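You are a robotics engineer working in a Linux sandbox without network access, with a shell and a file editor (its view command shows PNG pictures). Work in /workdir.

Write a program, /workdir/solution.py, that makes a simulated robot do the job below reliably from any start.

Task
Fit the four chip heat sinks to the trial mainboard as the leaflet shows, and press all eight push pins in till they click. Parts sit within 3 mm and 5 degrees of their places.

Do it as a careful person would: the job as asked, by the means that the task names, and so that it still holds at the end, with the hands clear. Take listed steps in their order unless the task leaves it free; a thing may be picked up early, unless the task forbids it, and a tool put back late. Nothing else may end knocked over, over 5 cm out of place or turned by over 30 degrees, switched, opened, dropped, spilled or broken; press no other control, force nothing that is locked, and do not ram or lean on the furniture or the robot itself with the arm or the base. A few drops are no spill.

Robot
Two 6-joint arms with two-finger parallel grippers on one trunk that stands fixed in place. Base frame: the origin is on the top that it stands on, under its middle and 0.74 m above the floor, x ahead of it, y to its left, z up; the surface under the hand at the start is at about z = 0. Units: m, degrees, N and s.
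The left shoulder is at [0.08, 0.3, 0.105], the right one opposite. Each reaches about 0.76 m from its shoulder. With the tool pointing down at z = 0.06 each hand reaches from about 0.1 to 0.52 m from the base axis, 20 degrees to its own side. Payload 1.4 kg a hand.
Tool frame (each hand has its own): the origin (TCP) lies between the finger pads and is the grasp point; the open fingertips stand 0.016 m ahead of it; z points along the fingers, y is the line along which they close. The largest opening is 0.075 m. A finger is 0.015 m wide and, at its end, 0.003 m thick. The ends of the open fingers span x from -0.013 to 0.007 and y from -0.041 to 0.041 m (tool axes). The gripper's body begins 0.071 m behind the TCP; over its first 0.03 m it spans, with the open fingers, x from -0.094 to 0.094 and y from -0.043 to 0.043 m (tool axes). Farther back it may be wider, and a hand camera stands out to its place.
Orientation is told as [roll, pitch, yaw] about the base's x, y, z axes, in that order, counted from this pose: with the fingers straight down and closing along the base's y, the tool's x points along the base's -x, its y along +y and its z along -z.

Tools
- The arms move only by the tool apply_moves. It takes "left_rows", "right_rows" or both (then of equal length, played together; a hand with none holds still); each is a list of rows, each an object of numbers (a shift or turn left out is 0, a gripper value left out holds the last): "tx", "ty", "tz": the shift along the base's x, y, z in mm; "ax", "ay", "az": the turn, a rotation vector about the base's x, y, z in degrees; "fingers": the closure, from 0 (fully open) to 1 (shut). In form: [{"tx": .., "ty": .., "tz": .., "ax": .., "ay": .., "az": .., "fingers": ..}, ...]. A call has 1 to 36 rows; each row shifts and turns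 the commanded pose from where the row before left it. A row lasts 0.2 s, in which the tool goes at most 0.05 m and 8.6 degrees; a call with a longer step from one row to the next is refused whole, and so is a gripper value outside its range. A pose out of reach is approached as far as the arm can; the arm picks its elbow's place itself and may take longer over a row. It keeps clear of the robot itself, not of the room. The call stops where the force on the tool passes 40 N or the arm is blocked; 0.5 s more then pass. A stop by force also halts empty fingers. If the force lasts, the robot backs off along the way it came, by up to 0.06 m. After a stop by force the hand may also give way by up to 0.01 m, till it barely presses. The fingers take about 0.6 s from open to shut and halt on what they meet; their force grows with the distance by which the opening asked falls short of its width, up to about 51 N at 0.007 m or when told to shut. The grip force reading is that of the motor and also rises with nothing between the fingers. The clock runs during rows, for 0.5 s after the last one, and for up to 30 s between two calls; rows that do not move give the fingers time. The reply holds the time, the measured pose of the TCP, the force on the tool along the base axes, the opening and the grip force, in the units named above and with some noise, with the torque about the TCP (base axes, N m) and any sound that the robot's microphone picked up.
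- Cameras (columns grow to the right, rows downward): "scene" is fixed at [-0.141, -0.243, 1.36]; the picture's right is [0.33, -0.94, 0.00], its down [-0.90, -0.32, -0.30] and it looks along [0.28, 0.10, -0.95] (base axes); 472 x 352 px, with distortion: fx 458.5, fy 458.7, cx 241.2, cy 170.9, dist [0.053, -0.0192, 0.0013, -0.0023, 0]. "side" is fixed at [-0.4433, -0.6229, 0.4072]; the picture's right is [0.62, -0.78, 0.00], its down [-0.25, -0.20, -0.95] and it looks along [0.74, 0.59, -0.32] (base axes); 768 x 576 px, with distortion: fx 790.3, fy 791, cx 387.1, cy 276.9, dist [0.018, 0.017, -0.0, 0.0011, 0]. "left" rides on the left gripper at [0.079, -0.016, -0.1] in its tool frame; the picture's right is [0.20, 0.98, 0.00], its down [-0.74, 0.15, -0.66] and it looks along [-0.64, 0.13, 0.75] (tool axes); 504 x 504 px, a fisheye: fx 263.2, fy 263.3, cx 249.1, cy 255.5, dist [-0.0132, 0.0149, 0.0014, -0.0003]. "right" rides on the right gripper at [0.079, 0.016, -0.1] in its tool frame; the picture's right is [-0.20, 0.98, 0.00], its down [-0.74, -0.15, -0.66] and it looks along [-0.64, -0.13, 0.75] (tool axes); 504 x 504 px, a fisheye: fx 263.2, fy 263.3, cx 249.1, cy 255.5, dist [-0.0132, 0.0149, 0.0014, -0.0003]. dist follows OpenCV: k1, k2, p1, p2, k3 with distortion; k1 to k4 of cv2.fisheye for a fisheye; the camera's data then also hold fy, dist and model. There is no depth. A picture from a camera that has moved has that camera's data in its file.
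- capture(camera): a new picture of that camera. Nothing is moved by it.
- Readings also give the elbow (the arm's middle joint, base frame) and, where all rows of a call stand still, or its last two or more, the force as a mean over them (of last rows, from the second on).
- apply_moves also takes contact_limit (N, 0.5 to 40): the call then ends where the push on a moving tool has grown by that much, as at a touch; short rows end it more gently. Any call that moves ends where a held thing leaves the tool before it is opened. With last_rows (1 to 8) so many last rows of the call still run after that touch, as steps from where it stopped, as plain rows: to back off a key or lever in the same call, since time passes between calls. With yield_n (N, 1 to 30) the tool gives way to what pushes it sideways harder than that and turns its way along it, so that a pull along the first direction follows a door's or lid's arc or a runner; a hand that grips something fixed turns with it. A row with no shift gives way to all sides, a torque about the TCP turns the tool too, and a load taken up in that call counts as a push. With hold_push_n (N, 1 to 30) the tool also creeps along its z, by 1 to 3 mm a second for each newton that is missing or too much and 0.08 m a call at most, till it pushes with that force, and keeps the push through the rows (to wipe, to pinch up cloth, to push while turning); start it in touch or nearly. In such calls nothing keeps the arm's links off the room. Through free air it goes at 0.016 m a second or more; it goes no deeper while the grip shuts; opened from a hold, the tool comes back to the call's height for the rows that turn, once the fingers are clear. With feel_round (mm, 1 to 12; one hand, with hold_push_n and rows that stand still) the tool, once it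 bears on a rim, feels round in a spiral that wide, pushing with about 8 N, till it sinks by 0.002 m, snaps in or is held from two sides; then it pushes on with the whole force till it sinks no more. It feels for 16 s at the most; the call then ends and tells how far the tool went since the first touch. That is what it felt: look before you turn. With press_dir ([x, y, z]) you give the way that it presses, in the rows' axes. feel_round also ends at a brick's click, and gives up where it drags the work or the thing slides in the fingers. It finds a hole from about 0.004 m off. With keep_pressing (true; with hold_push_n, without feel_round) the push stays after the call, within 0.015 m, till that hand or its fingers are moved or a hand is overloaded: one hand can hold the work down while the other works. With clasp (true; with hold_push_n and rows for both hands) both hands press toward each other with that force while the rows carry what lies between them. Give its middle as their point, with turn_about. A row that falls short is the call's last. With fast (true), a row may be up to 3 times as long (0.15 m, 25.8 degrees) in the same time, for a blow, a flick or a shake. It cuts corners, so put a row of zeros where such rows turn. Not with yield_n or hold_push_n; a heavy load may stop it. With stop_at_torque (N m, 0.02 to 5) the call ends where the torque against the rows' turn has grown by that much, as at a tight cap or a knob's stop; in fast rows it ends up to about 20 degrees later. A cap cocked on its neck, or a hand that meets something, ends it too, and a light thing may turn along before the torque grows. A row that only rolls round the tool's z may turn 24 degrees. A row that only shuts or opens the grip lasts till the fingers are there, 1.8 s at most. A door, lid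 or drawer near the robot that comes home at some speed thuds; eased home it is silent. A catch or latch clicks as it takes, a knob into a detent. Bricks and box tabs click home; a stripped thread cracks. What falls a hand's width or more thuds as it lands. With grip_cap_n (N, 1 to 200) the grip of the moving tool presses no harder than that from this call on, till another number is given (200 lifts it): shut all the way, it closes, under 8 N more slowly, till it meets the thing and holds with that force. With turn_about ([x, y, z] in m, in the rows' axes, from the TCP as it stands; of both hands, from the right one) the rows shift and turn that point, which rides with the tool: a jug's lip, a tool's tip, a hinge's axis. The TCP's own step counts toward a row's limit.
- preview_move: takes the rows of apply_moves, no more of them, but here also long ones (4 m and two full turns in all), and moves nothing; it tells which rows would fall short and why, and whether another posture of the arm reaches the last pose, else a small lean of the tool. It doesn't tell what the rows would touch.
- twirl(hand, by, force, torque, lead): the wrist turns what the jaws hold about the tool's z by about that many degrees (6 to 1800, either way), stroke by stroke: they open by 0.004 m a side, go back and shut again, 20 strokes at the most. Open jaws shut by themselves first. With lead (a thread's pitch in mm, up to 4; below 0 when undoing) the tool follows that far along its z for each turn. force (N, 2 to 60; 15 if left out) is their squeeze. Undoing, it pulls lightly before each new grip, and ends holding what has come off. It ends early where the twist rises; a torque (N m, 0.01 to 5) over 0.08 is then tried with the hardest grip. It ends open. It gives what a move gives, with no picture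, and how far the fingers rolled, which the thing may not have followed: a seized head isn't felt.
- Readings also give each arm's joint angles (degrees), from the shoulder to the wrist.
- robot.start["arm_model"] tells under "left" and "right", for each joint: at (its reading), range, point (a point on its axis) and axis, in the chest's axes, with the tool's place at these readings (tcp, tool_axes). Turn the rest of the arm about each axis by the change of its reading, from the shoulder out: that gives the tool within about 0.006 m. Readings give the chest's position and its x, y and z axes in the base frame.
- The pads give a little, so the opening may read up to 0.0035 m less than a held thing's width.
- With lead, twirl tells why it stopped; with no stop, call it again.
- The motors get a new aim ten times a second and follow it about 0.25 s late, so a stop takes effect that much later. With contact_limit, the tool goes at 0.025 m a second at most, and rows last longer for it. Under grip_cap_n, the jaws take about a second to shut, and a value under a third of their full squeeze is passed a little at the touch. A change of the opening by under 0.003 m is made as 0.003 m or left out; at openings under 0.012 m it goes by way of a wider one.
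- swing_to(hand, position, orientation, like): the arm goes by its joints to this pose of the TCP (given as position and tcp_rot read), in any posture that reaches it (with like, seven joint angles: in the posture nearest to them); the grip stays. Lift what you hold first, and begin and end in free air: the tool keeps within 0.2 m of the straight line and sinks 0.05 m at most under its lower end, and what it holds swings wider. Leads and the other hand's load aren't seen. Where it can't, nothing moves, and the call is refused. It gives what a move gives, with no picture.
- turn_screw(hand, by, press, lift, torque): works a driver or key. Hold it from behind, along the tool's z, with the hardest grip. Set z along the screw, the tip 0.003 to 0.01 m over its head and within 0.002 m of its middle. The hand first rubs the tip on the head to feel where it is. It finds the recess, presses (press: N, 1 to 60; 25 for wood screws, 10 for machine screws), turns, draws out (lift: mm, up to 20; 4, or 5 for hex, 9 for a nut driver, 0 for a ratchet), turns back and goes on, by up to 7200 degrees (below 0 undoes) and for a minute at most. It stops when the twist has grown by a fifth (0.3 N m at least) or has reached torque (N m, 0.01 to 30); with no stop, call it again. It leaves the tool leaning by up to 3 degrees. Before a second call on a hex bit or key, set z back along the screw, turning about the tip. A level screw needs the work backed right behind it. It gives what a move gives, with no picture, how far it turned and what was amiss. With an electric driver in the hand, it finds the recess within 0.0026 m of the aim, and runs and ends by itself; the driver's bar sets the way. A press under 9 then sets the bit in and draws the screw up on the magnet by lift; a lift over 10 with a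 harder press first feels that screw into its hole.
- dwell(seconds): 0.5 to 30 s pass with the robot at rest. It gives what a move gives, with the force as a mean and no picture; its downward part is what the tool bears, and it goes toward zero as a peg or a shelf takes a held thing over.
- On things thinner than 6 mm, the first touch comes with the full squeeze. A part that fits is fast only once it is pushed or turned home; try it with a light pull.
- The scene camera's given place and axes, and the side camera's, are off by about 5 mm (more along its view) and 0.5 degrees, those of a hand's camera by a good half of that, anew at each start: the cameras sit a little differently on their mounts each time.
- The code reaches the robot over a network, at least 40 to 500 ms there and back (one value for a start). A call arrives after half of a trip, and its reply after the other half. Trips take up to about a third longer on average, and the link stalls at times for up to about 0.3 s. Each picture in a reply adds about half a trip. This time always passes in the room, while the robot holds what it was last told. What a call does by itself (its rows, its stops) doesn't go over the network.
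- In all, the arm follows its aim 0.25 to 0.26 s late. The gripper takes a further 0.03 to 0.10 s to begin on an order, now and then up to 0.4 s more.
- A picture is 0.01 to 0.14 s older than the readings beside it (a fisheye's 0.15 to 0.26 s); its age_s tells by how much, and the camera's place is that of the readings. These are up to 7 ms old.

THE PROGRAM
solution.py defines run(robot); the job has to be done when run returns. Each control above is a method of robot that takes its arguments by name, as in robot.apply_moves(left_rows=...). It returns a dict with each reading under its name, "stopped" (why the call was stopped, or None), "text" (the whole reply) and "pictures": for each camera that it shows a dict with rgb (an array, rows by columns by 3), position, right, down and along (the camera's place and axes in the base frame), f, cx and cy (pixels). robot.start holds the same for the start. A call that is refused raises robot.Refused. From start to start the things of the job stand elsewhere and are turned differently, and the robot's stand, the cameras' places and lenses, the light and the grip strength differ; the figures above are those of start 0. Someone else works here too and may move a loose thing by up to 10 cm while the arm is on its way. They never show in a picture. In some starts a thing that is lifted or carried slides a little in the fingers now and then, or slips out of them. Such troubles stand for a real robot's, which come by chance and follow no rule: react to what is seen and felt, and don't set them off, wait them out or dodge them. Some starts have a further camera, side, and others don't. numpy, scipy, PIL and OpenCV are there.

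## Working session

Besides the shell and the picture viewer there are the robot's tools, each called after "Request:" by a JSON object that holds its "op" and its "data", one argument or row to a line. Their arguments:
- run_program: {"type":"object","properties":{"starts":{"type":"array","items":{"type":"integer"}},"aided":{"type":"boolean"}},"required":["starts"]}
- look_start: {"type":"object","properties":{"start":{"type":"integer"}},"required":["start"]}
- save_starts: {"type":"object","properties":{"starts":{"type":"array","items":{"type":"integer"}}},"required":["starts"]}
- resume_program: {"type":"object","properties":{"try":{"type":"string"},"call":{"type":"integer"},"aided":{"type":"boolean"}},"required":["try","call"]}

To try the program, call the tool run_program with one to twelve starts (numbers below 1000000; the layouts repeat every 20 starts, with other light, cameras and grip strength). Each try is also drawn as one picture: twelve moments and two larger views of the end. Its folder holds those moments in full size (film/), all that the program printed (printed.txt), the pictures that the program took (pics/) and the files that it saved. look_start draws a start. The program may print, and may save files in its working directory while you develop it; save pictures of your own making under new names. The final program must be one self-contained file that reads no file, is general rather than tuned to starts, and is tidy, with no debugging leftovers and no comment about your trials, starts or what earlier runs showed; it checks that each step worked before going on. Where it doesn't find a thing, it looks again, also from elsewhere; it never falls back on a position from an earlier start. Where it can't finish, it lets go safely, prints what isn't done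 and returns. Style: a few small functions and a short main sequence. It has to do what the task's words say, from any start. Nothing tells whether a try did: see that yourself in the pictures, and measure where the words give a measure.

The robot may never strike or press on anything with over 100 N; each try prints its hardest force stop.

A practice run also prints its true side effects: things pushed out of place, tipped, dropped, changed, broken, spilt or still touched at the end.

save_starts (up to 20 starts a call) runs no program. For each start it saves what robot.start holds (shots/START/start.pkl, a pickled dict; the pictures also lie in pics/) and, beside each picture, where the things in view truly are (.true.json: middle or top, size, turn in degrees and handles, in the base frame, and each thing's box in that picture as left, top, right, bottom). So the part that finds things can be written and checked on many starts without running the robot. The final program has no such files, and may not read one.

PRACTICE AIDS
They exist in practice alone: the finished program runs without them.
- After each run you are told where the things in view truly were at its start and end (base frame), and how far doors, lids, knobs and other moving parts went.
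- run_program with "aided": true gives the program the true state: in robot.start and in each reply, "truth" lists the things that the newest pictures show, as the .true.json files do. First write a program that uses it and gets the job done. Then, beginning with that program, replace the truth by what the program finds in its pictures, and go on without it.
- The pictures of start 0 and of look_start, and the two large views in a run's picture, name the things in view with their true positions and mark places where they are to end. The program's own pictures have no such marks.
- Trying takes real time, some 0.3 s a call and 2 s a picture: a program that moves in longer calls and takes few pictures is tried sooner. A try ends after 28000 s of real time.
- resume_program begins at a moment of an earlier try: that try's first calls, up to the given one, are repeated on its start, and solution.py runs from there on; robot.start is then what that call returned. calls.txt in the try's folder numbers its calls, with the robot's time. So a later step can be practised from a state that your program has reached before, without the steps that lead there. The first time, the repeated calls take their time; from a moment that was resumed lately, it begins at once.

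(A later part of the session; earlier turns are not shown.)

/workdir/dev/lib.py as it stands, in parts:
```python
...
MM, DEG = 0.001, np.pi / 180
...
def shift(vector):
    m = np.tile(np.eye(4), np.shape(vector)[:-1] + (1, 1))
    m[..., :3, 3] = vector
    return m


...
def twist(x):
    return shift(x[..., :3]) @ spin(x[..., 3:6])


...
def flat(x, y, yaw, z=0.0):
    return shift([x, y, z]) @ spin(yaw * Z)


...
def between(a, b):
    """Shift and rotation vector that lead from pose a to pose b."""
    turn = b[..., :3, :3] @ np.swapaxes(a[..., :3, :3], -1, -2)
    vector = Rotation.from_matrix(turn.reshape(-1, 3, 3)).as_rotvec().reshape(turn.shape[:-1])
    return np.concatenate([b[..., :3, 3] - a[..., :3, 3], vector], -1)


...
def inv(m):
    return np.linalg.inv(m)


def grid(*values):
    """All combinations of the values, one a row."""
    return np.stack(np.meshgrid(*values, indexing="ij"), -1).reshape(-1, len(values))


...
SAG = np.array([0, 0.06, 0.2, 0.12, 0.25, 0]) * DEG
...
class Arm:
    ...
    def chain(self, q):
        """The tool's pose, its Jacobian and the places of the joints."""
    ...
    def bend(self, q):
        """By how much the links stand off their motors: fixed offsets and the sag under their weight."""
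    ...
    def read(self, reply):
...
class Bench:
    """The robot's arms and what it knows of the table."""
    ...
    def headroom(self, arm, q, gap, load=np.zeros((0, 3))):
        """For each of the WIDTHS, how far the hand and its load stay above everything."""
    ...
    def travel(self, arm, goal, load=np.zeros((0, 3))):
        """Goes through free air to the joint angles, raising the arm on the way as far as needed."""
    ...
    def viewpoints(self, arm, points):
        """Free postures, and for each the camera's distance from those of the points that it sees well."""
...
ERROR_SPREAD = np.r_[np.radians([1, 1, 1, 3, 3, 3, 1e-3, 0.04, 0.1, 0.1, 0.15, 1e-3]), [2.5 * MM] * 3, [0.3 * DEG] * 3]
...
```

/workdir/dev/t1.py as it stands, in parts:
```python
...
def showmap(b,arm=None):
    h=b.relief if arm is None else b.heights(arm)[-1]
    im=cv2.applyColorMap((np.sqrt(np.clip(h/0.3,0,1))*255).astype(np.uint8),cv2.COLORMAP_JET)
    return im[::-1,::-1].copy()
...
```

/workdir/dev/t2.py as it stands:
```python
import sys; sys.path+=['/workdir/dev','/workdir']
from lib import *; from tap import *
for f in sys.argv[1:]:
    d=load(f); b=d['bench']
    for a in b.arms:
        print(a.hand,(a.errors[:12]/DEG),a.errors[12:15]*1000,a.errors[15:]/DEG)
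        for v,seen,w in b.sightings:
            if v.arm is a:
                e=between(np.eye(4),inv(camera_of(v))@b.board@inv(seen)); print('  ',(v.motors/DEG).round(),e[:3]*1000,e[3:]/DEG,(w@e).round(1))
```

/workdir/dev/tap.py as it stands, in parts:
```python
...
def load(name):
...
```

Request:
{"op": "run_program", "data": {
  "starts": [0,3,17,10],
  "aided": true
}}

```text
start 0: the program crashed; ended at 76 s after 35 calls; force stops 0; side effects: none; picture: runs/016_start0/film.png
truly, at the start (base frame, m): chip heat sink middle [0.396, 0.153, 0.013], turned 8.0 degrees; chip heat sink middle [0.203, 0.183, 0.009], turned -162.0 degrees; chip heat sink middle [0.372, 0.257, 0.012], turned -73.0 degrees; chip heat sink middle [0.184, 0.016, 0.008], turned 129.0 degrees; push pin middle [0.3, -0.411, 0.004], turned 80.0 degrees; push pin middle [0.268, -0.121, 0.011], turned -170.0 degrees; push pin middle [0.173, -0.417, 0.004], turned 114.0 degrees; push pin middle [0.219, -0.079, 0.004], turned -164.0 degrees; push pin middle [0.452, -0.029, 0.011], turned -84.0 degrees; push pin middle [0.479, -0.202, 0.004], turned -40.0 degrees; push pin middle [0.272, -0.221, 0.004], turned -63.0 degrees; push pin middle [0.157, -0.091, 0.004], turned -47.0 degrees; carton middle [0.48, 0.475, 0.045], turned 0.0 degrees; carton middle [0.48, -0.555, 0.045], turned 0.0 degrees; trial mainboard leaflet middle [0.607, 0.068, 0.133], turned -95.0 degrees; carton middle [0.48, 0.705, 0.045], turned 0.0 degrees
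truly, at the end (base frame, m): chip heat sink middle [0.396, 0.153, 0.013], turned 8.0 degrees; chip heat sink middle [0.203, 0.183, 0.009], turned -162.0 degrees; chip heat sink middle [0.372, 0.257, 0.012], turned -73.0 degrees; chip heat sink middle [0.184, 0.016, 0.008], turned 129.0 degrees; push pin middle [0.3, -0.411, 0.004], turned 80.0 degrees; push pin middle [0.268, -0.121, 0.011], turned -170.0 degrees; push pin middle [0.173, -0.417, 0.004], turned 114.0 degrees; push pin middle [0.219, -0.079, 0.004], turned -164.0 degrees; push pin middle [0.452, -0.029, 0.011], turned -84.0 degrees; push pin middle [0.479, -0.202, 0.004], turned -40.0 degrees; push pin middle [0.272, -0.221, 0.004], turned -63.0 degrees; push pin middle [0.157, -0.091, 0.004], turned -47.0 degrees; carton middle [0.48, -0.555, 0.045], turned 0.0 degrees; trial mainboard leaflet middle [0.607, 0.068, 0.133], turned -95.0 degrees
[359. -51.] 5.7286839722640526e-11
Traceback (most recent call last):
  File "solution.py", line 10, in run
    cal=calibrate(b); print(b.board[:2,3]*1000,between(np.eye(4),b.board)[5]/DEG)
  File "/workdir/dev/lib.py", line 640, in calibrate
    own = board_views(bench, arm, 10)
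  File "/workdir/dev/lib.py", line 630, in board_views
    bench.travel(arm, posture)
    ~~~~~~~~~~~~^^^^^^^^^^^^^^
  File "/workdir/dev/lib.py", line 542, in travel
    raise Trouble(f"the {arm.hand} arm finds no free way")
lib.Trouble: the left arm finds no free way

start 3: the program crashed; ended at 215 s after 92 calls; force stops 0; side effects: none; picture: runs/016_start3/film.png
truly, at the start (base frame, m): chip heat sink middle [0.152, -0.056, 0.013], turned 92.0 degrees; chip heat sink middle [0.329, 0.072, 0.009], turned 19.0 degrees; chip heat sink middle [0.31, 0.209, 0.012], turned -163.0 degrees; chip heat sink middle [0.172, 0.107, 0.008], turned 49.0 degrees; push pin middle [0.145, -0.315, 0.004], turned -17.0 degrees; push pin middle [0.341, -0.267, 0.004], turned 100.0 degrees; push pin middle [0.439, -0.276, 0.004], turned 4.0 degrees; push pin middle [0.343, -0.11, 0.015], turned -36.0 degrees; push pin middle [0.359, -0.325, 0.004], turned -175.0 degrees; push pin middle [0.132, -0.198, 0.004], turned -152.0 degrees; push pin middle [0.165, -0.409, 0.004], turned -67.0 degrees; push pin middle [0.16, -0.242, 0.004], turned -105.0 degrees; carton middle [0.43, 0.425, 0.045], turned 0.0 degrees; trial mainboard leaflet middle [0.576, -0.072, 0.133], turned -92.0 degrees; carton middle [0.43, -0.605, 0.045], turned 0.0 degrees; carton middle [0.43, 0.655, 0.045], turned 0.0 degrees
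truly, at the end (base frame, m): chip heat sink middle [0.152, -0.056, 0.013], turned 92.0 degrees; chip heat sink middle [0.329, 0.072, 0.009], turned 19.0 degrees; chip heat sink middle [0.31, 0.209, 0.012], turned -163.0 degrees; chip heat sink middle [0.172, 0.107, 0.008], turned 49.0 degrees; push pin middle [0.145, -0.315, 0.004], turned -17.0 degrees; push pin middle [0.341, -0.267, 0.004], turned 100.0 degrees; push pin middle [0.439, -0.276, 0.004], turned 4.0 degrees; push pin middle [0.343, -0.11, 0.015], turned -36.0 degrees; push pin middle [0.359, -0.325, 0.004], turned -175.0 degrees; push pin middle [0.132, -0.198, 0.004], turned -152.0 degrees; push pin middle [0.165, -0.409, 0.004], turned -67.0 degrees; push pin middle [0.16, -0.242, 0.004], turned -105.0 degrees; carton middle [0.43, 0.425, 0.045], turned 0.0 degrees; trial mainboard leaflet middle [0.576, -0.072, 0.133], turned -92.0 degrees; carton middle [0.43, -0.605, 0.045], turned 0.0 degrees; carton middle [0.43, 0.655, 0.045], turned 0.0 degrees
[307. -99.] 5.7286839722640526e-11
fingers 0.6444444444444445
0.88 0.87 0.95 0.99 0.98 0.97 0.9 0.97 0.94 0.99 rms 1.7665133392085064
fingers 0.6648148148148149
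0.98 0.96 0.98 1.0 0.99 0.98 0.88 0.98 0.98 0.94 rms 1.877985718309386
[304.31 -98.52] 0.32387519894530775
Traceback (most recent call last):
  File "solution.py", line 17, in run
    sv+=survey(b,a,w); b.park(a)
                       ~~~~~~^^^
  File "/workdir/dev/lib.py", line 547, in park
    self.travel(arm, PARKED * [turned, 1, 1, 1, 1, 1])
    ~~~~~~~~~~~^^^^^^^^^^^^^^^^^^^^^^^^^^^^^^^^^^^^^^^
  File "/workdir/dev/lib.py", line 542, in travel
    raise Trouble(f"the {arm.hand} arm finds no free way")
lib.Trouble: the left arm finds no free way

start 17: the program crashed; ended at 59 s after 25 calls; force stops 0; side effects: none; picture: runs/016_start17/film.png
truly, at the start (base frame, m): chip heat sink middle [0.124, 0.049, 0.013], turned 100.0 degrees; chip heat sink middle [0.4, 0.175, 0.009], turned 167.0 degrees; chip heat sink middle [0.194, 0.194, 0.012], turned -48.0 degrees; chip heat sink middle [0.341, 0.312, 0.008], turned 121.0 degrees; push pin middle [0.361, -0.176, 0.004], turned -171.0 degrees; push pin middle [0.448, -0.068, 0.004], turned -108.0 degrees; push pin middle [0.358, -0.307, 0.004], turned 123.0 degrees; push pin middle [0.313, -0.03, 0.015], turned 24.0 degrees; push pin middle [0.415, -0.176, 0.004], turned -7.0 degrees; push pin middle [0.051, -0.147, 0.004], turned -169.0 degrees; push pin middle [0.356, -0.027, 0.018], turned -137.0 degrees; push pin middle [0.175, -0.174, 0.004], turned -12.0 degrees; carton middle [0.43, -0.505, 0.045], turned 0.0 degrees; carton middle [0.43, 0.525, 0.045], turned 0.0 degrees; trial mainboard leaflet middle [0.578, 0.003, 0.133], turned -90.0 degrees
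truly, at the end (base frame, m): chip heat sink middle [0.124, 0.049, 0.013], turned 100.0 degrees; chip heat sink middle [0.4, 0.175, 0.009], turned 167.0 degrees; chip heat sink middle [0.194, 0.194, 0.012], turned -48.0 degrees; chip heat sink middle [0.341, 0.312, 0.008], turned 121.0 degrees; push pin middle [0.361, -0.176, 0.004], turned -171.0 degrees; push pin middle [0.448, -0.068, 0.004], turned -108.0 degrees; push pin middle [0.358, -0.307, 0.004], turned 123.0 degrees; push pin middle [0.313, -0.03, 0.015], turned 24.0 degrees; push pin middle [0.415, -0.176, 0.004], turned -7.0 degrees; push pin middle [0.051, -0.147, 0.004], turned -169.0 degrees; push pin middle [0.356, -0.027, 0.018], turned -137.0 degrees; push pin middle [0.175, -0.174, 0.004], turned -12.0 degrees; carton middle [0.43, -0.505, 0.045], turned 0.0 degrees; trial mainboard leaflet middle [0.578, 0.003, 0.133], turned -90.0 degrees
[319.  10.] 5.7286839722640526e-11
Traceback (most recent call last):
  File "solution.py", line 10, in run
    cal=calibrate(b); print(b.board[:2,3]*1000,between(np.eye(4),b.board)[5]/DEG)
  File "/workdir/dev/lib.py", line 640, in calibrate
    own = board_views(bench, arm, 10)
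  File "/workdir/dev/lib.py", line 630, in board_views
    bench.travel(arm, posture)
    ~~~~~~~~~~~~^^^^^^^^^^^^^^
  File "/workdir/dev/lib.py", line 542, in travel
    raise Trouble(f"the {arm.hand} arm finds no free way")
lib.Trouble: the left arm finds no free way

start 10: the program ran to its end; ended at 305 s after 119 calls; force stops 0; side effects: none; picture: runs/016_start10/film.png
truly, at the start (base frame, m): chip heat sink middle [0.529, 0.284, 0.013], turned 57.0 degrees; chip heat sink middle [0.346, 0.247, 0.009], turned -36.0 degrees; chip heat sink middle [0.167, 0.146, 0.012], turned -145.0 degrees; chip heat sink middle [0.19, 0.039, 0.008], turned -50.0 degrees; push pin middle [0.33, -0.383, 0.004], turned -61.0 degrees; push pin middle [0.255, -0.182, 0.004], turned 89.0 degrees; push pin middle [0.467, 0.011, 0.008], turned -13.0 degrees; push pin middle [0.469, -0.344, 0.004], turned -26.0 degrees; push pin middle [0.242, -0.308, 0.004], turned -104.0 degrees; push pin middle [0.283, -0.023, 0.015], turned -180.0 degrees; push pin middle [0.442, -0.219, 0.004], turned 28.0 degrees; push pin middle [0.386, -0.203, 0.004], turned 64.0 degrees; carton middle [0.48, -0.505, 0.045], turned 0.0 degrees; carton middle [0.48, 0.525, 0.045], turned 0.0 degrees; trial mainboard leaflet middle [0.615, 0.003, 0.133], turned -93.0 degrees
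truly, at the end (base frame, m): chip heat sink middle [0.529, 0.284, 0.013], turned 57.0 degrees; chip heat sink middle [0.346, 0.247, 0.009], turned -36.0 degrees; chip heat sink middle [0.167, 0.146, 0.012], turned -145.0 degrees; chip heat sink middle [0.19, 0.039, 0.008], turned -50.0 degrees; push pin middle [0.33, -0.383, 0.004], turned -61.0 degrees; push pin middle [0.255, -0.182, 0.004], turned 89.0 degrees; push pin middle [0.469, -0.344, 0.004], turned -26.0 degrees; push pin middle [0.242, -0.308, 0.004], turned -104.0 degrees; push pin middle [0.283, -0.023, 0.015], turned -180.0 degrees; push pin middle [0.442, -0.219, 0.004], turned 28.0 degrees; push pin middle [0.386, -0.203, 0.004], turned 64.0 degrees; carton middle [0.48, -0.505, 0.045], turned 0.0 degrees; carton middle [0.48, 0.525, 0.045], turned 0.0 degrees; carton middle [0.48, 0.755, 0.045], turned 0.0 degrees
[353. -10.] 5.7286839722640526e-11
fingers 0.6259259259259259
0.98 0.97 0.93 1.0 0.94 0.99 0.97 0.97 0.98 0.82 rms 1.7971126684287382
fingers 0.6166666666666667
0.96 0.99 0.93 0.94 0.94 0.98 0.97 0.97 0.98 0.9 rms 1.8284488722817938
[353.13  -0.6 ] -0.5047988699011331
22 views 119 calls 151.8791697025299 s cpu 20.196740272
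```

```bash
cd /workdir && python3 dev/t2.py runs/016_start10/survey.pkl; cat > dev/t4.py <<'E'
import sys; sys.path+=['/workdir/dev','/workdir']
from lib import *; from tap import *
from scipy.optimize import least_squares
for f in sys.argv[1:]:
  d=load(f); b=d['bench']
  for a in b.arms:
    S=[s for s in b.sightings if s[0].arm is a]; mo=np.array([s[0].motors for s in S]); sl=np.array([s[0].slack for s in S]); seen=np.array([s[1] for s in S]); W=np.array([s[2] for s in S]); e0=a.errors.copy(); piv=a.pivots.copy()
    for mode in ('own board','+z,tilt','+gain','+slack','+harm','+links'):
        def res(x):
            a.errors=x[:18]; B=b.board@twist(np.r_[x[18],x[19],x[21]*(mode=='+z,tilt'),x[22:24]*(mode=='+z,tilt'),x[20]])
            ex={'+gain':x[24:30]*(mo-a.zero),'+slack':x[24:30]*np.sign(sl),'+harm':x[24:30]*np.sin(mo)+x[30:36]*np.cos(mo)}.get(mode,0)
            a.pivots=piv+(np.c_[x[24:30],0*x[:6],x[30:36]]*0.1 if mode=='+links' else 0)
            C=a.chain(mo-sl+a.bend(mo)+ex)[0]@a.mount
            r=(W@between(np.eye(4),inv(C)@B@inv(seen))[...,None]).ravel()
            return np.r_[r,x[:18]/ERROR_SPREAD,(x[12:15]-e0[12:15])/0.0003,x[18:21]/0.05,x[21:]/0.02]
        r=least_squares(res,np.r_[e0,np.zeros(18)],loss='soft_l1',x_scale=0.001); x=r.x
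        print(f[5:16],a.hand[0],mode.ljust(9),r.fun[:len(S)*6].std().round(2),np.median(abs(r.fun[:len(S)*6])).round(2),'B',x[18:20]*1000,(x[20]/DEG).round(2),x[21:24]*[1000,57,57] if mode=='+z,tilt' else '',x[24:]/DEG if mode in('+gain','+slack','+harm','+links') else '')
    a.pivots=piv
E
python3 dev/t4.py runs/016_start10/survey.pkl runs/015_start0/survey.pkl
```

```text
left [ 1.72  0.27 -1.88  1.57  3.68 -2.4   0.   -0.04  0.    0.1  -0.31  0.  ] [1.51 0.04 0.24] [ 0.12  0.14 -0.24]
   [10. 13. 96. 74. 56. 31.] [ 0.82 -1.08 -0.4 ] [-0.29 -0.11 -0.14] [ 0.8 -0.8 -0.9 -0.9  0.5 -1.2]
   [40. 44. 49. 70. 79. 66.] [-1.18 -1.28  0.29] [-0.63  0.15  0.12] [-1.8 -2.1 -0.2 -4.7 -0.2  0.2]
   [ 57.  -8.  97.  76. 107. 100.] [ 0.04 -3.07 -1.9 ] [-0.53 -0.01  0.14] [ 0.  -2.6 -1.1  0.2 -0.3  1.7]
   [-11. -35. 135.  63.  56. 109.] [1.91 1.17 1.32] [ 0.52  0.02 -0.24] [ 1.4  0.3  0.2  2.6  3.  -0.3]
   [ 68.  28.  76.  78. 115.   2.] [-2.64  0.06  0.96] [-0.14  0.56  0.27] [-3.7 -0.2  1.5 -2.   1.4  0.9]
   [ 51.   1. 101.  39. 109. -13.] [-3.26 -0.5  -1.56] [-0.46  0.12  0.38] [-4.1 -0.5 -1.3 -1.8 -3.5 -0.5]
   [ 87. -23. 129.  58. 121. -80.] [-1.33  1.84  2.03] [ 0.61 -0.24  0.26] [-1.   2.   0.8  2.1 -4.4 -0.3]
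   [  47.   15.   82.   70.   77. -101.] [-0.21  1.4   0.49] [0.29 0.09 0.02] [-0.2  1.4 -0.1  0.1  0.8 -0.6]
   [ 44. -19. 118.  46.  71. -99.] [-1.35  0.48  0.59] [0.12 0.1  0.25] [-1.3  0.3  0.3 -0.  -0.3  0.2]
   [ 63.  55.  31.  68.  98. -31.] [-1.66 -0.13  1.39] [0.34 0.26 0.58] [-1.1  0.1  2.1  0.7  0.1  1.7]
right [-0.62  0.39 -1.17  2.93 -0.52 -2.61  0.   -0.04 -0.04 -0.03 -0.25 -0.  ] [ 1.77 -1.71  1.48] [ 0.08 -0.1   0.52]
   [19.  6. 97. 52. 65.  5.] [ 1.56 -0.87 -1.03] [-0.53 -0.11 -0.14] [ 2.3 -1.7 -0.5 -3.2  0.7  0.8]
   [ 33.  27.  59.  82.  61. -28.] [ 1.37  0.32 -0.78] [-0.13 -0.3  -0.34] [ 1.5  0.8 -2.3 -1.4 -1.5 -2.1]
   [ 62.  55.  33.  74. 114. -35.] [1.14 0.61 1.25] [ 0.21 -0.29 -0.36] [ 1.1  0.6  2.8 -0.1 -1.4 -1.7]
   [  65.   27.   78.   67.   95. -100.] [0.23 0.39 1.06] [0.4  0.03 0.14] [0.4 0.5 2.2 1.8 0.6 1.8]
   [ 40.  -4. 120.  25.  74. -98.] [0.42 0.99 0.27] [ 0.17 -0.03 -0.13] [0.8 1.3 0.4 0.  0.1 0.2]
   [ 81. -25. 123.  72. 123. -89.] [1.2  2.43 2.65] [ 0.6  -0.06 -0.12] [0.9 1.8 1.3 1.  2.1 0.1]
   [ 56.   9.  99.  46. 110.  60.] [ 0.47 -1.56 -0.91] [-0.36  0.07 -0.25] [ 0.7 -2.7 -2.1 -0.8  1.3 -1.8]
   [ 55.  29.  64.  76. 119. 100.] [-0.08 -1.97 -1.86] [-0.54  0.08  0.04] [-0.1 -2.8 -3.8 -0.8  0.1  0.1]
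   [-11. -19. 128.  56.  57. 103.] [-0.88  0.58 -0.09] [ 0.5  -0.02  0.18] [-0.6  0.2 -0.5  4.7 -2.4  1.2]
   [ 46. -32. 131.  41.  97.  97.] [-1.13 -1.1  -0.13] [-0.14  0.24 -0.04] [-1.2 -1.4  0.   0.3  0.7 -0.9]
016_start10 l own board 1.5 0.83 B [7.73 8.36] 1.17  
016_start10 l +z,tilt   0.78 0.43 B [4.6  9.61] 1.44 [-7.06  0.29  1.06] 
016_start10 l +gain     1.43 0.66 B [7.08 7.9 ] 1.09  [ 0.15  0.05  0.16  0.03  0.29 -0.    0.    0.    0.    0.    0.    0.  ]
016_start10 l +slack    1.3 0.88 B [8.26 8.31] 1.25  [-0.   -0.02  0.07  0.05  0.15  0.01  0.    0.    0.    0.    0.    0.  ]
016_start10 l +harm     1.42 0.48 B [5.78 5.99] 0.72  [ 0.54 -0.02 -0.59  0.89  0.87 -0.    0.26  0.01 -0.31  0.38 -0.36  0.09]
016_start10 l +links    1.42 0.72 B [6.64 9.49] 1.16  [-0.03 -0.35  0.58  0.12  0.03  0.26 -0.   -0.17 -0.59 -0.82 -1.62  0.03]
016_start10 r own board 1.5 0.83 B [-3.21  2.17] 0.82  
016_start10 r +z,tilt   0.64 0.33 B [-5.73  1.83] 0.55 [-5.11 -0.07  0.96] 
016_start10 r +gain     1.37 0.6 B [-4.38  2.93] 1.02  [ 0.3   0.27  0.36  0.24  0.44 -0.04  0.    0.    0.    0.    0.    0.  ]
016_start10 r +slack    1.37 0.73 B [-3.02  2.26] 0.76  [-0.05 -0.13 -0.03  0.01 -0.01  0.05  0.    0.    0.    0.    0.    0.  ]
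016_start10 r +harm     1.25 0.47 B [-4.07  2.81] 0.98  [ 0.34 -0.04  0.5   0.06  0.6  -0.05  0.01 -0.84 -0.34 -0.23 -0.45 -0.13]
016_start10 r +links    1.44 0.74 B [-4.03  2.  ] 0.81  [-0.47 -0.31  0.37 -0.07  0.07  0.17 -0.    0.36  0.49  0.34 -0.44  0.1 ]
015_start0/ l own board 1.12 0.49 B [13.01 13.9 ] 2.07  
015_start0/ l +z,tilt   0.53 0.33 B [10.99 14.08] 2.07 [-7.62  0.19  0.79] 
015_start0/ l +gain     1.05 0.48 B [11.99 13.69] 1.96  [ 0.13 -0.15 -0.08 -0.39 -0.1  -0.01  0.    0.    0.    0.    0.    0.  ]
015_start0/ l +slack    0.99 0.52 B [13.1  13.79] 2.02  [ 0.02  0.01 -0.06 -0.09  0.    0.05  0.    0.    0.    0.    0.    0.  ]
015_start0/ l +harm     1.02 0.42 B [10.75 12.43] 1.71  [ 0.37 -0.1   0.39 -0.2   0.47 -0.    0.17 -0.13  0.02  0.15  0.1   0.03]
015_start0/ l +links    0.86 0.46 B [11.41 15.33] 2.01  [-0.08 -0.4   0.33  0.    0.01  0.01  0.    1.05  0.4  -0.8  -2.01  0.04]
015_start0/ r own board 3.64 0.74 B [-6.18  5.4 ] 1.61  
015_start0/ r +z,tilt   3.11 0.45 B [-6.91  5.6 ] 1.35 [0.9  0.07 0.67] 
015_start0/ r +gain     3.65 0.7 B [-6.12  5.33] 1.6  [-0.02  0.24  0.1   0.12 -0.01  0.01  0.    0.    0.    0.    0.    0.  ]
015_start0/ r +slack    3.55 0.6 B [-5.9   5.49] 1.69  [0.02 0.14 0.25 0.17 0.   0.   0.   0.   0.   0.   0.   0.  ]
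015_start0/ r +harm     1.87 0.68 B [-5.88  5.78] 1.54  [-0.05  0.03 -2.43 -0.27  0.42  0.11  0.04  0.74  0.33  0.13  0.08 -0.09]
015_start0/ r +links    3.47 0.63 B [-7.04  4.59] 1.57  [ 0.02  0.32  1.38  0.41  0.01 -0.02 -0.   -1.02 -1.55 -0.84 -0.73  0.06]
```

```bash
cd /workdir && cat > dev/t5.py <<'E'
import sys; sys.path+=['/workdir/dev','/workdir']
from lib import *; from tap import *
from scipy.optimize import least_squares
sets=[]
for f in sys.argv[1:]:
    d=load(f); b=d['bench']; D=[]
    for a in b.arms:
        S=[s for s in b.sightings if s[0].arm is a]
        D.append((a,np.array([s[0].motors for s in S]),np.array([s[0].slack for s in S]),np.array([s[1] for s in S]),np.array([s[2] for s in S]),a.errors.copy(),0.0003))
    sets.append((f[5:16],b.board,D))
obs=pickle.load(open('tmp/obs4.pkl','rb'))
class R: pass
for s in (2,11,18,13):
    r=R(); r.start=pickle.load(open(f'shots/{s}/start.pkl','rb')); b=Bench(r); D=[]
    for a in b.arms:
        M=[];SL=[];SE=[]
        for o in obs:
            if o['s']==s and o['h']==a.hand:
                a.read(o['read'])
                if o['q']>0.45: M.append(a.motors);SL.append(a.slack);SE.append(inv(o['C'])); B=o['cp']@inv(o['C'])
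        D.append((a,np.array(M),np.array(SL),np.array(SE),np.diag([2000]*3+[570]*3)[None],np.zeros(18),0.003))
    sets.append((str(s),flat(*B[:2,3],0),D))
for name,B0,D in sets:
    def res(x):
        out=[];pr=[]; B=B0@flat(*x[-3:])
        for k,(a,mo,sl,seen,W,e0,sm) in enumerate(D):
            y=x[24*k:24*k+24]; a.errors=y[:18]; P=shift(a.pivots[0]); base=P@twist(y[18:])@inv(P)
            C=base@a.chain(mo-sl+a.bend(mo))[0]@a.mount
            out.append((W@between(np.eye(4),inv(C)@B@inv(seen))[...,None]).ravel())
            pr+=[y[:18]/ERROR_SPREAD,(y[12:15]-e0[12:15])/sm,y[18:]/[0.003,0.003,0.003,0.02,0.02,1e-4]]
        res.n=[np.median(abs(o))*1.48 for o in out]
        return np.concatenate(out+pr)
    r=least_squares(res,np.r_[D[0][5],np.zeros(6),D[1][5],np.zeros(9)],loss='soft_l1',x_scale=0.001); x=r.x; res(x); B=B0@flat(*x[-3:])
    print(name,np.round(res.n,2),'board',B[:2,3]*1000,(between(np.eye(4),B)[5]/DEG).round(2))
    for k in (0,1):
        y=x[24*k:24*k+24]; print('    base',y[18:21]*1000,y[21:23]/DEG,'dq',y[:6]/DEG,'sag',(y[7:11]+SAG[1:5])/DEG)
E
python3 dev/t5.py runs/016_start10/survey.pkl runs/015_start0/survey.pkl runs/015_start12/survey.pkl
```

```text
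016_start10 [0.64 0.48] board [351.52   0.91] -0.3
    base [-1.11 -1.26  0.1 ] [-0.31 -1.07] dq [ 1.44  0.48 -0.86  1.08  3.46 -2.15] sag [0.05 0.18 0.27 0.6 ]
    base [1.11 1.26 0.04] [ 0.05 -0.95] dq [-0.43  0.66 -0.5   2.66 -0.78 -2.24] sag [0.04 0.13 0.11 0.48]
015_start0/ [0.49 0.62] board [353.  -57.8] -1.5
    base [-1.62 -1.83  1.88] [-0.23 -0.81] dq [ 2.01  0.26 -0.86 -0.89  1.89 -1.35] sag [0.05 0.19 0.13 0.77]
    base [ 1.62  1.83 -3.19] [-0.11 -0.65] dq [-1.19  0.23 -1.6   4.25  1.82 -1.65] sag [0.04 0.2  0.22 0.34]
015_start12 [0.55 0.89] board [ 364.79 -242.12] 1.58
    base [1.47 0.59 0.1 ] [ 0.47 -0.75] dq [-1.57  0.24 -0.88  2.65 -0.47 -1.97] sag [0.04 0.2  0.15 0.34]
    base [-1.47 -0.59  1.19] [ 0.01 -0.87] dq [ 0.96  0.26 -0.51 -2.03 -1.86 -3.  ] sag [0.04 0.14 0.25 0.54]
2 [0.62 0.54] board [357.44 -42.95] 1.35
    base [ 1.3  -1.57 -4.43] [ 0.18 -0.97] dq [-0.61  0.05 -0.8   2.79  2.43 -0.67] sag [0.05 0.16 0.18 0.26]
    base [-1.3   1.57  0.69] [ 0.16 -1.31] dq [ 1.74  0.62 -0.38 -1.62  1.48 -0.12] sag [0.05 0.16 0.13 0.35]
11 [0.37 0.44] board [369.63  46.89] -0.43
    base [-1.01 -1.46  1.53] [ 0.03 -0.66] dq [ 1.07  0.58 -1.23 -2.6   1.34 -2.25] sag [0.04 0.15 0.18 0.3 ]
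    base [1.01 1.46 0.27] [-0.24 -0.12] dq [-0.41 -0.56 -0.78 -1.31  0.07 -4.08] sag [0.04 0.16 0.12 0.38]
18 [0.46 0.91] board [347.7   44.75] -1.27
    base [-1.43  2.92 -1.27] [ 0.13 -0.36] dq [ 1.16 -0.05 -0.8   1.39 -0.16  1.62] sag [0.04 0.16 0.14 0.28]
    base [ 1.43 -2.92 -4.76] [ 0.27 -0.77] dq [-1.11 -0.36 -0.52  5.14  0.15  2.73] sag [0.1  0.05 0.13 0.4 ]
13 [0.56 0.41] board [353.85 -50.65] 0.92
    base [ 1.44  1.53 -4.89] [ 0.03 -0.49] dq [-0.93 -0.67 -0.31  3.15 -1.57  2.98] sag [0.07 0.12 0.14 0.31]
    base [-1.44 -1.53 -0.66] [ 0.18 -0.87] dq [ 1.45  0.38 -0.59 -0.04  2.05 -1.29] sag [0.03 0.13 0.14 0.36]
```

```bash
cd /workdir && cat > dev/t6.py <<'E'
import sys; sys.path+=['/workdir/dev','/workdir']
from lib import *; from tap import *; from t1 import showmap; from mont import mont
d=load(sys.argv[1]); b=d['bench']; a=b.arms[0]
w=grid(np.arange(0.04,0.6,0.03),np.arange(-0.66,0.67,0.03),[0])
q,_=b.viewpoints(a,w); print(len(q)); bad=0
a.follow=lambda p:True
for k in range(60):
    a.motors=q[2*k]-a.bend(q[2*k])
    try: b.travel(a,q[2*k+1])
    except Trouble:
        bad+=1; p=np.linspace(q[2*k],q[2*k+1],12); print((q[2*k]/DEG).round(),(q[2*k+1]/DEG).round(),b.headroom(a,p,a.gap)[-1], a.chain(p[6])[0][:3,3])
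print(bad)
cv2.imwrite('tmp/a.png',np.vstack([showmap(b),showmap(b,a)]))
E
python3 dev/t6.py runs/016_start10/survey.pkl
```

```text
1426
[ 70. -34. 122.  70.  77.  71.] [63. 38. 43. 82. 68. 48.] [ 0.16  0.18  0.19 -0.7  -0.7  -0.7  -0.7  -0.7   0.21  0.2   0.19  0.17] [ 0.12 -0.04  0.24]
[ 10. -27. 135.  80.  79.  87.] [  19.   -2.  121.   56.  104. -104.] [ 0.08  0.08  0.07  0.07  0.   -1.   -1.    0.06  0.06  0.05  0.04  0.04] [0.22 0.28 0.08]
[  -5.  -21.  131.   64.  115. -100.] [ -8. -25. 128.  60.  86.  38.] [ 0.1   0.1   0.1   0.09  0.09  0.09  0.08 -0.02  0.02  0.09  0.09  0.1 ] [0.23 0.36 0.1 ]
3
```

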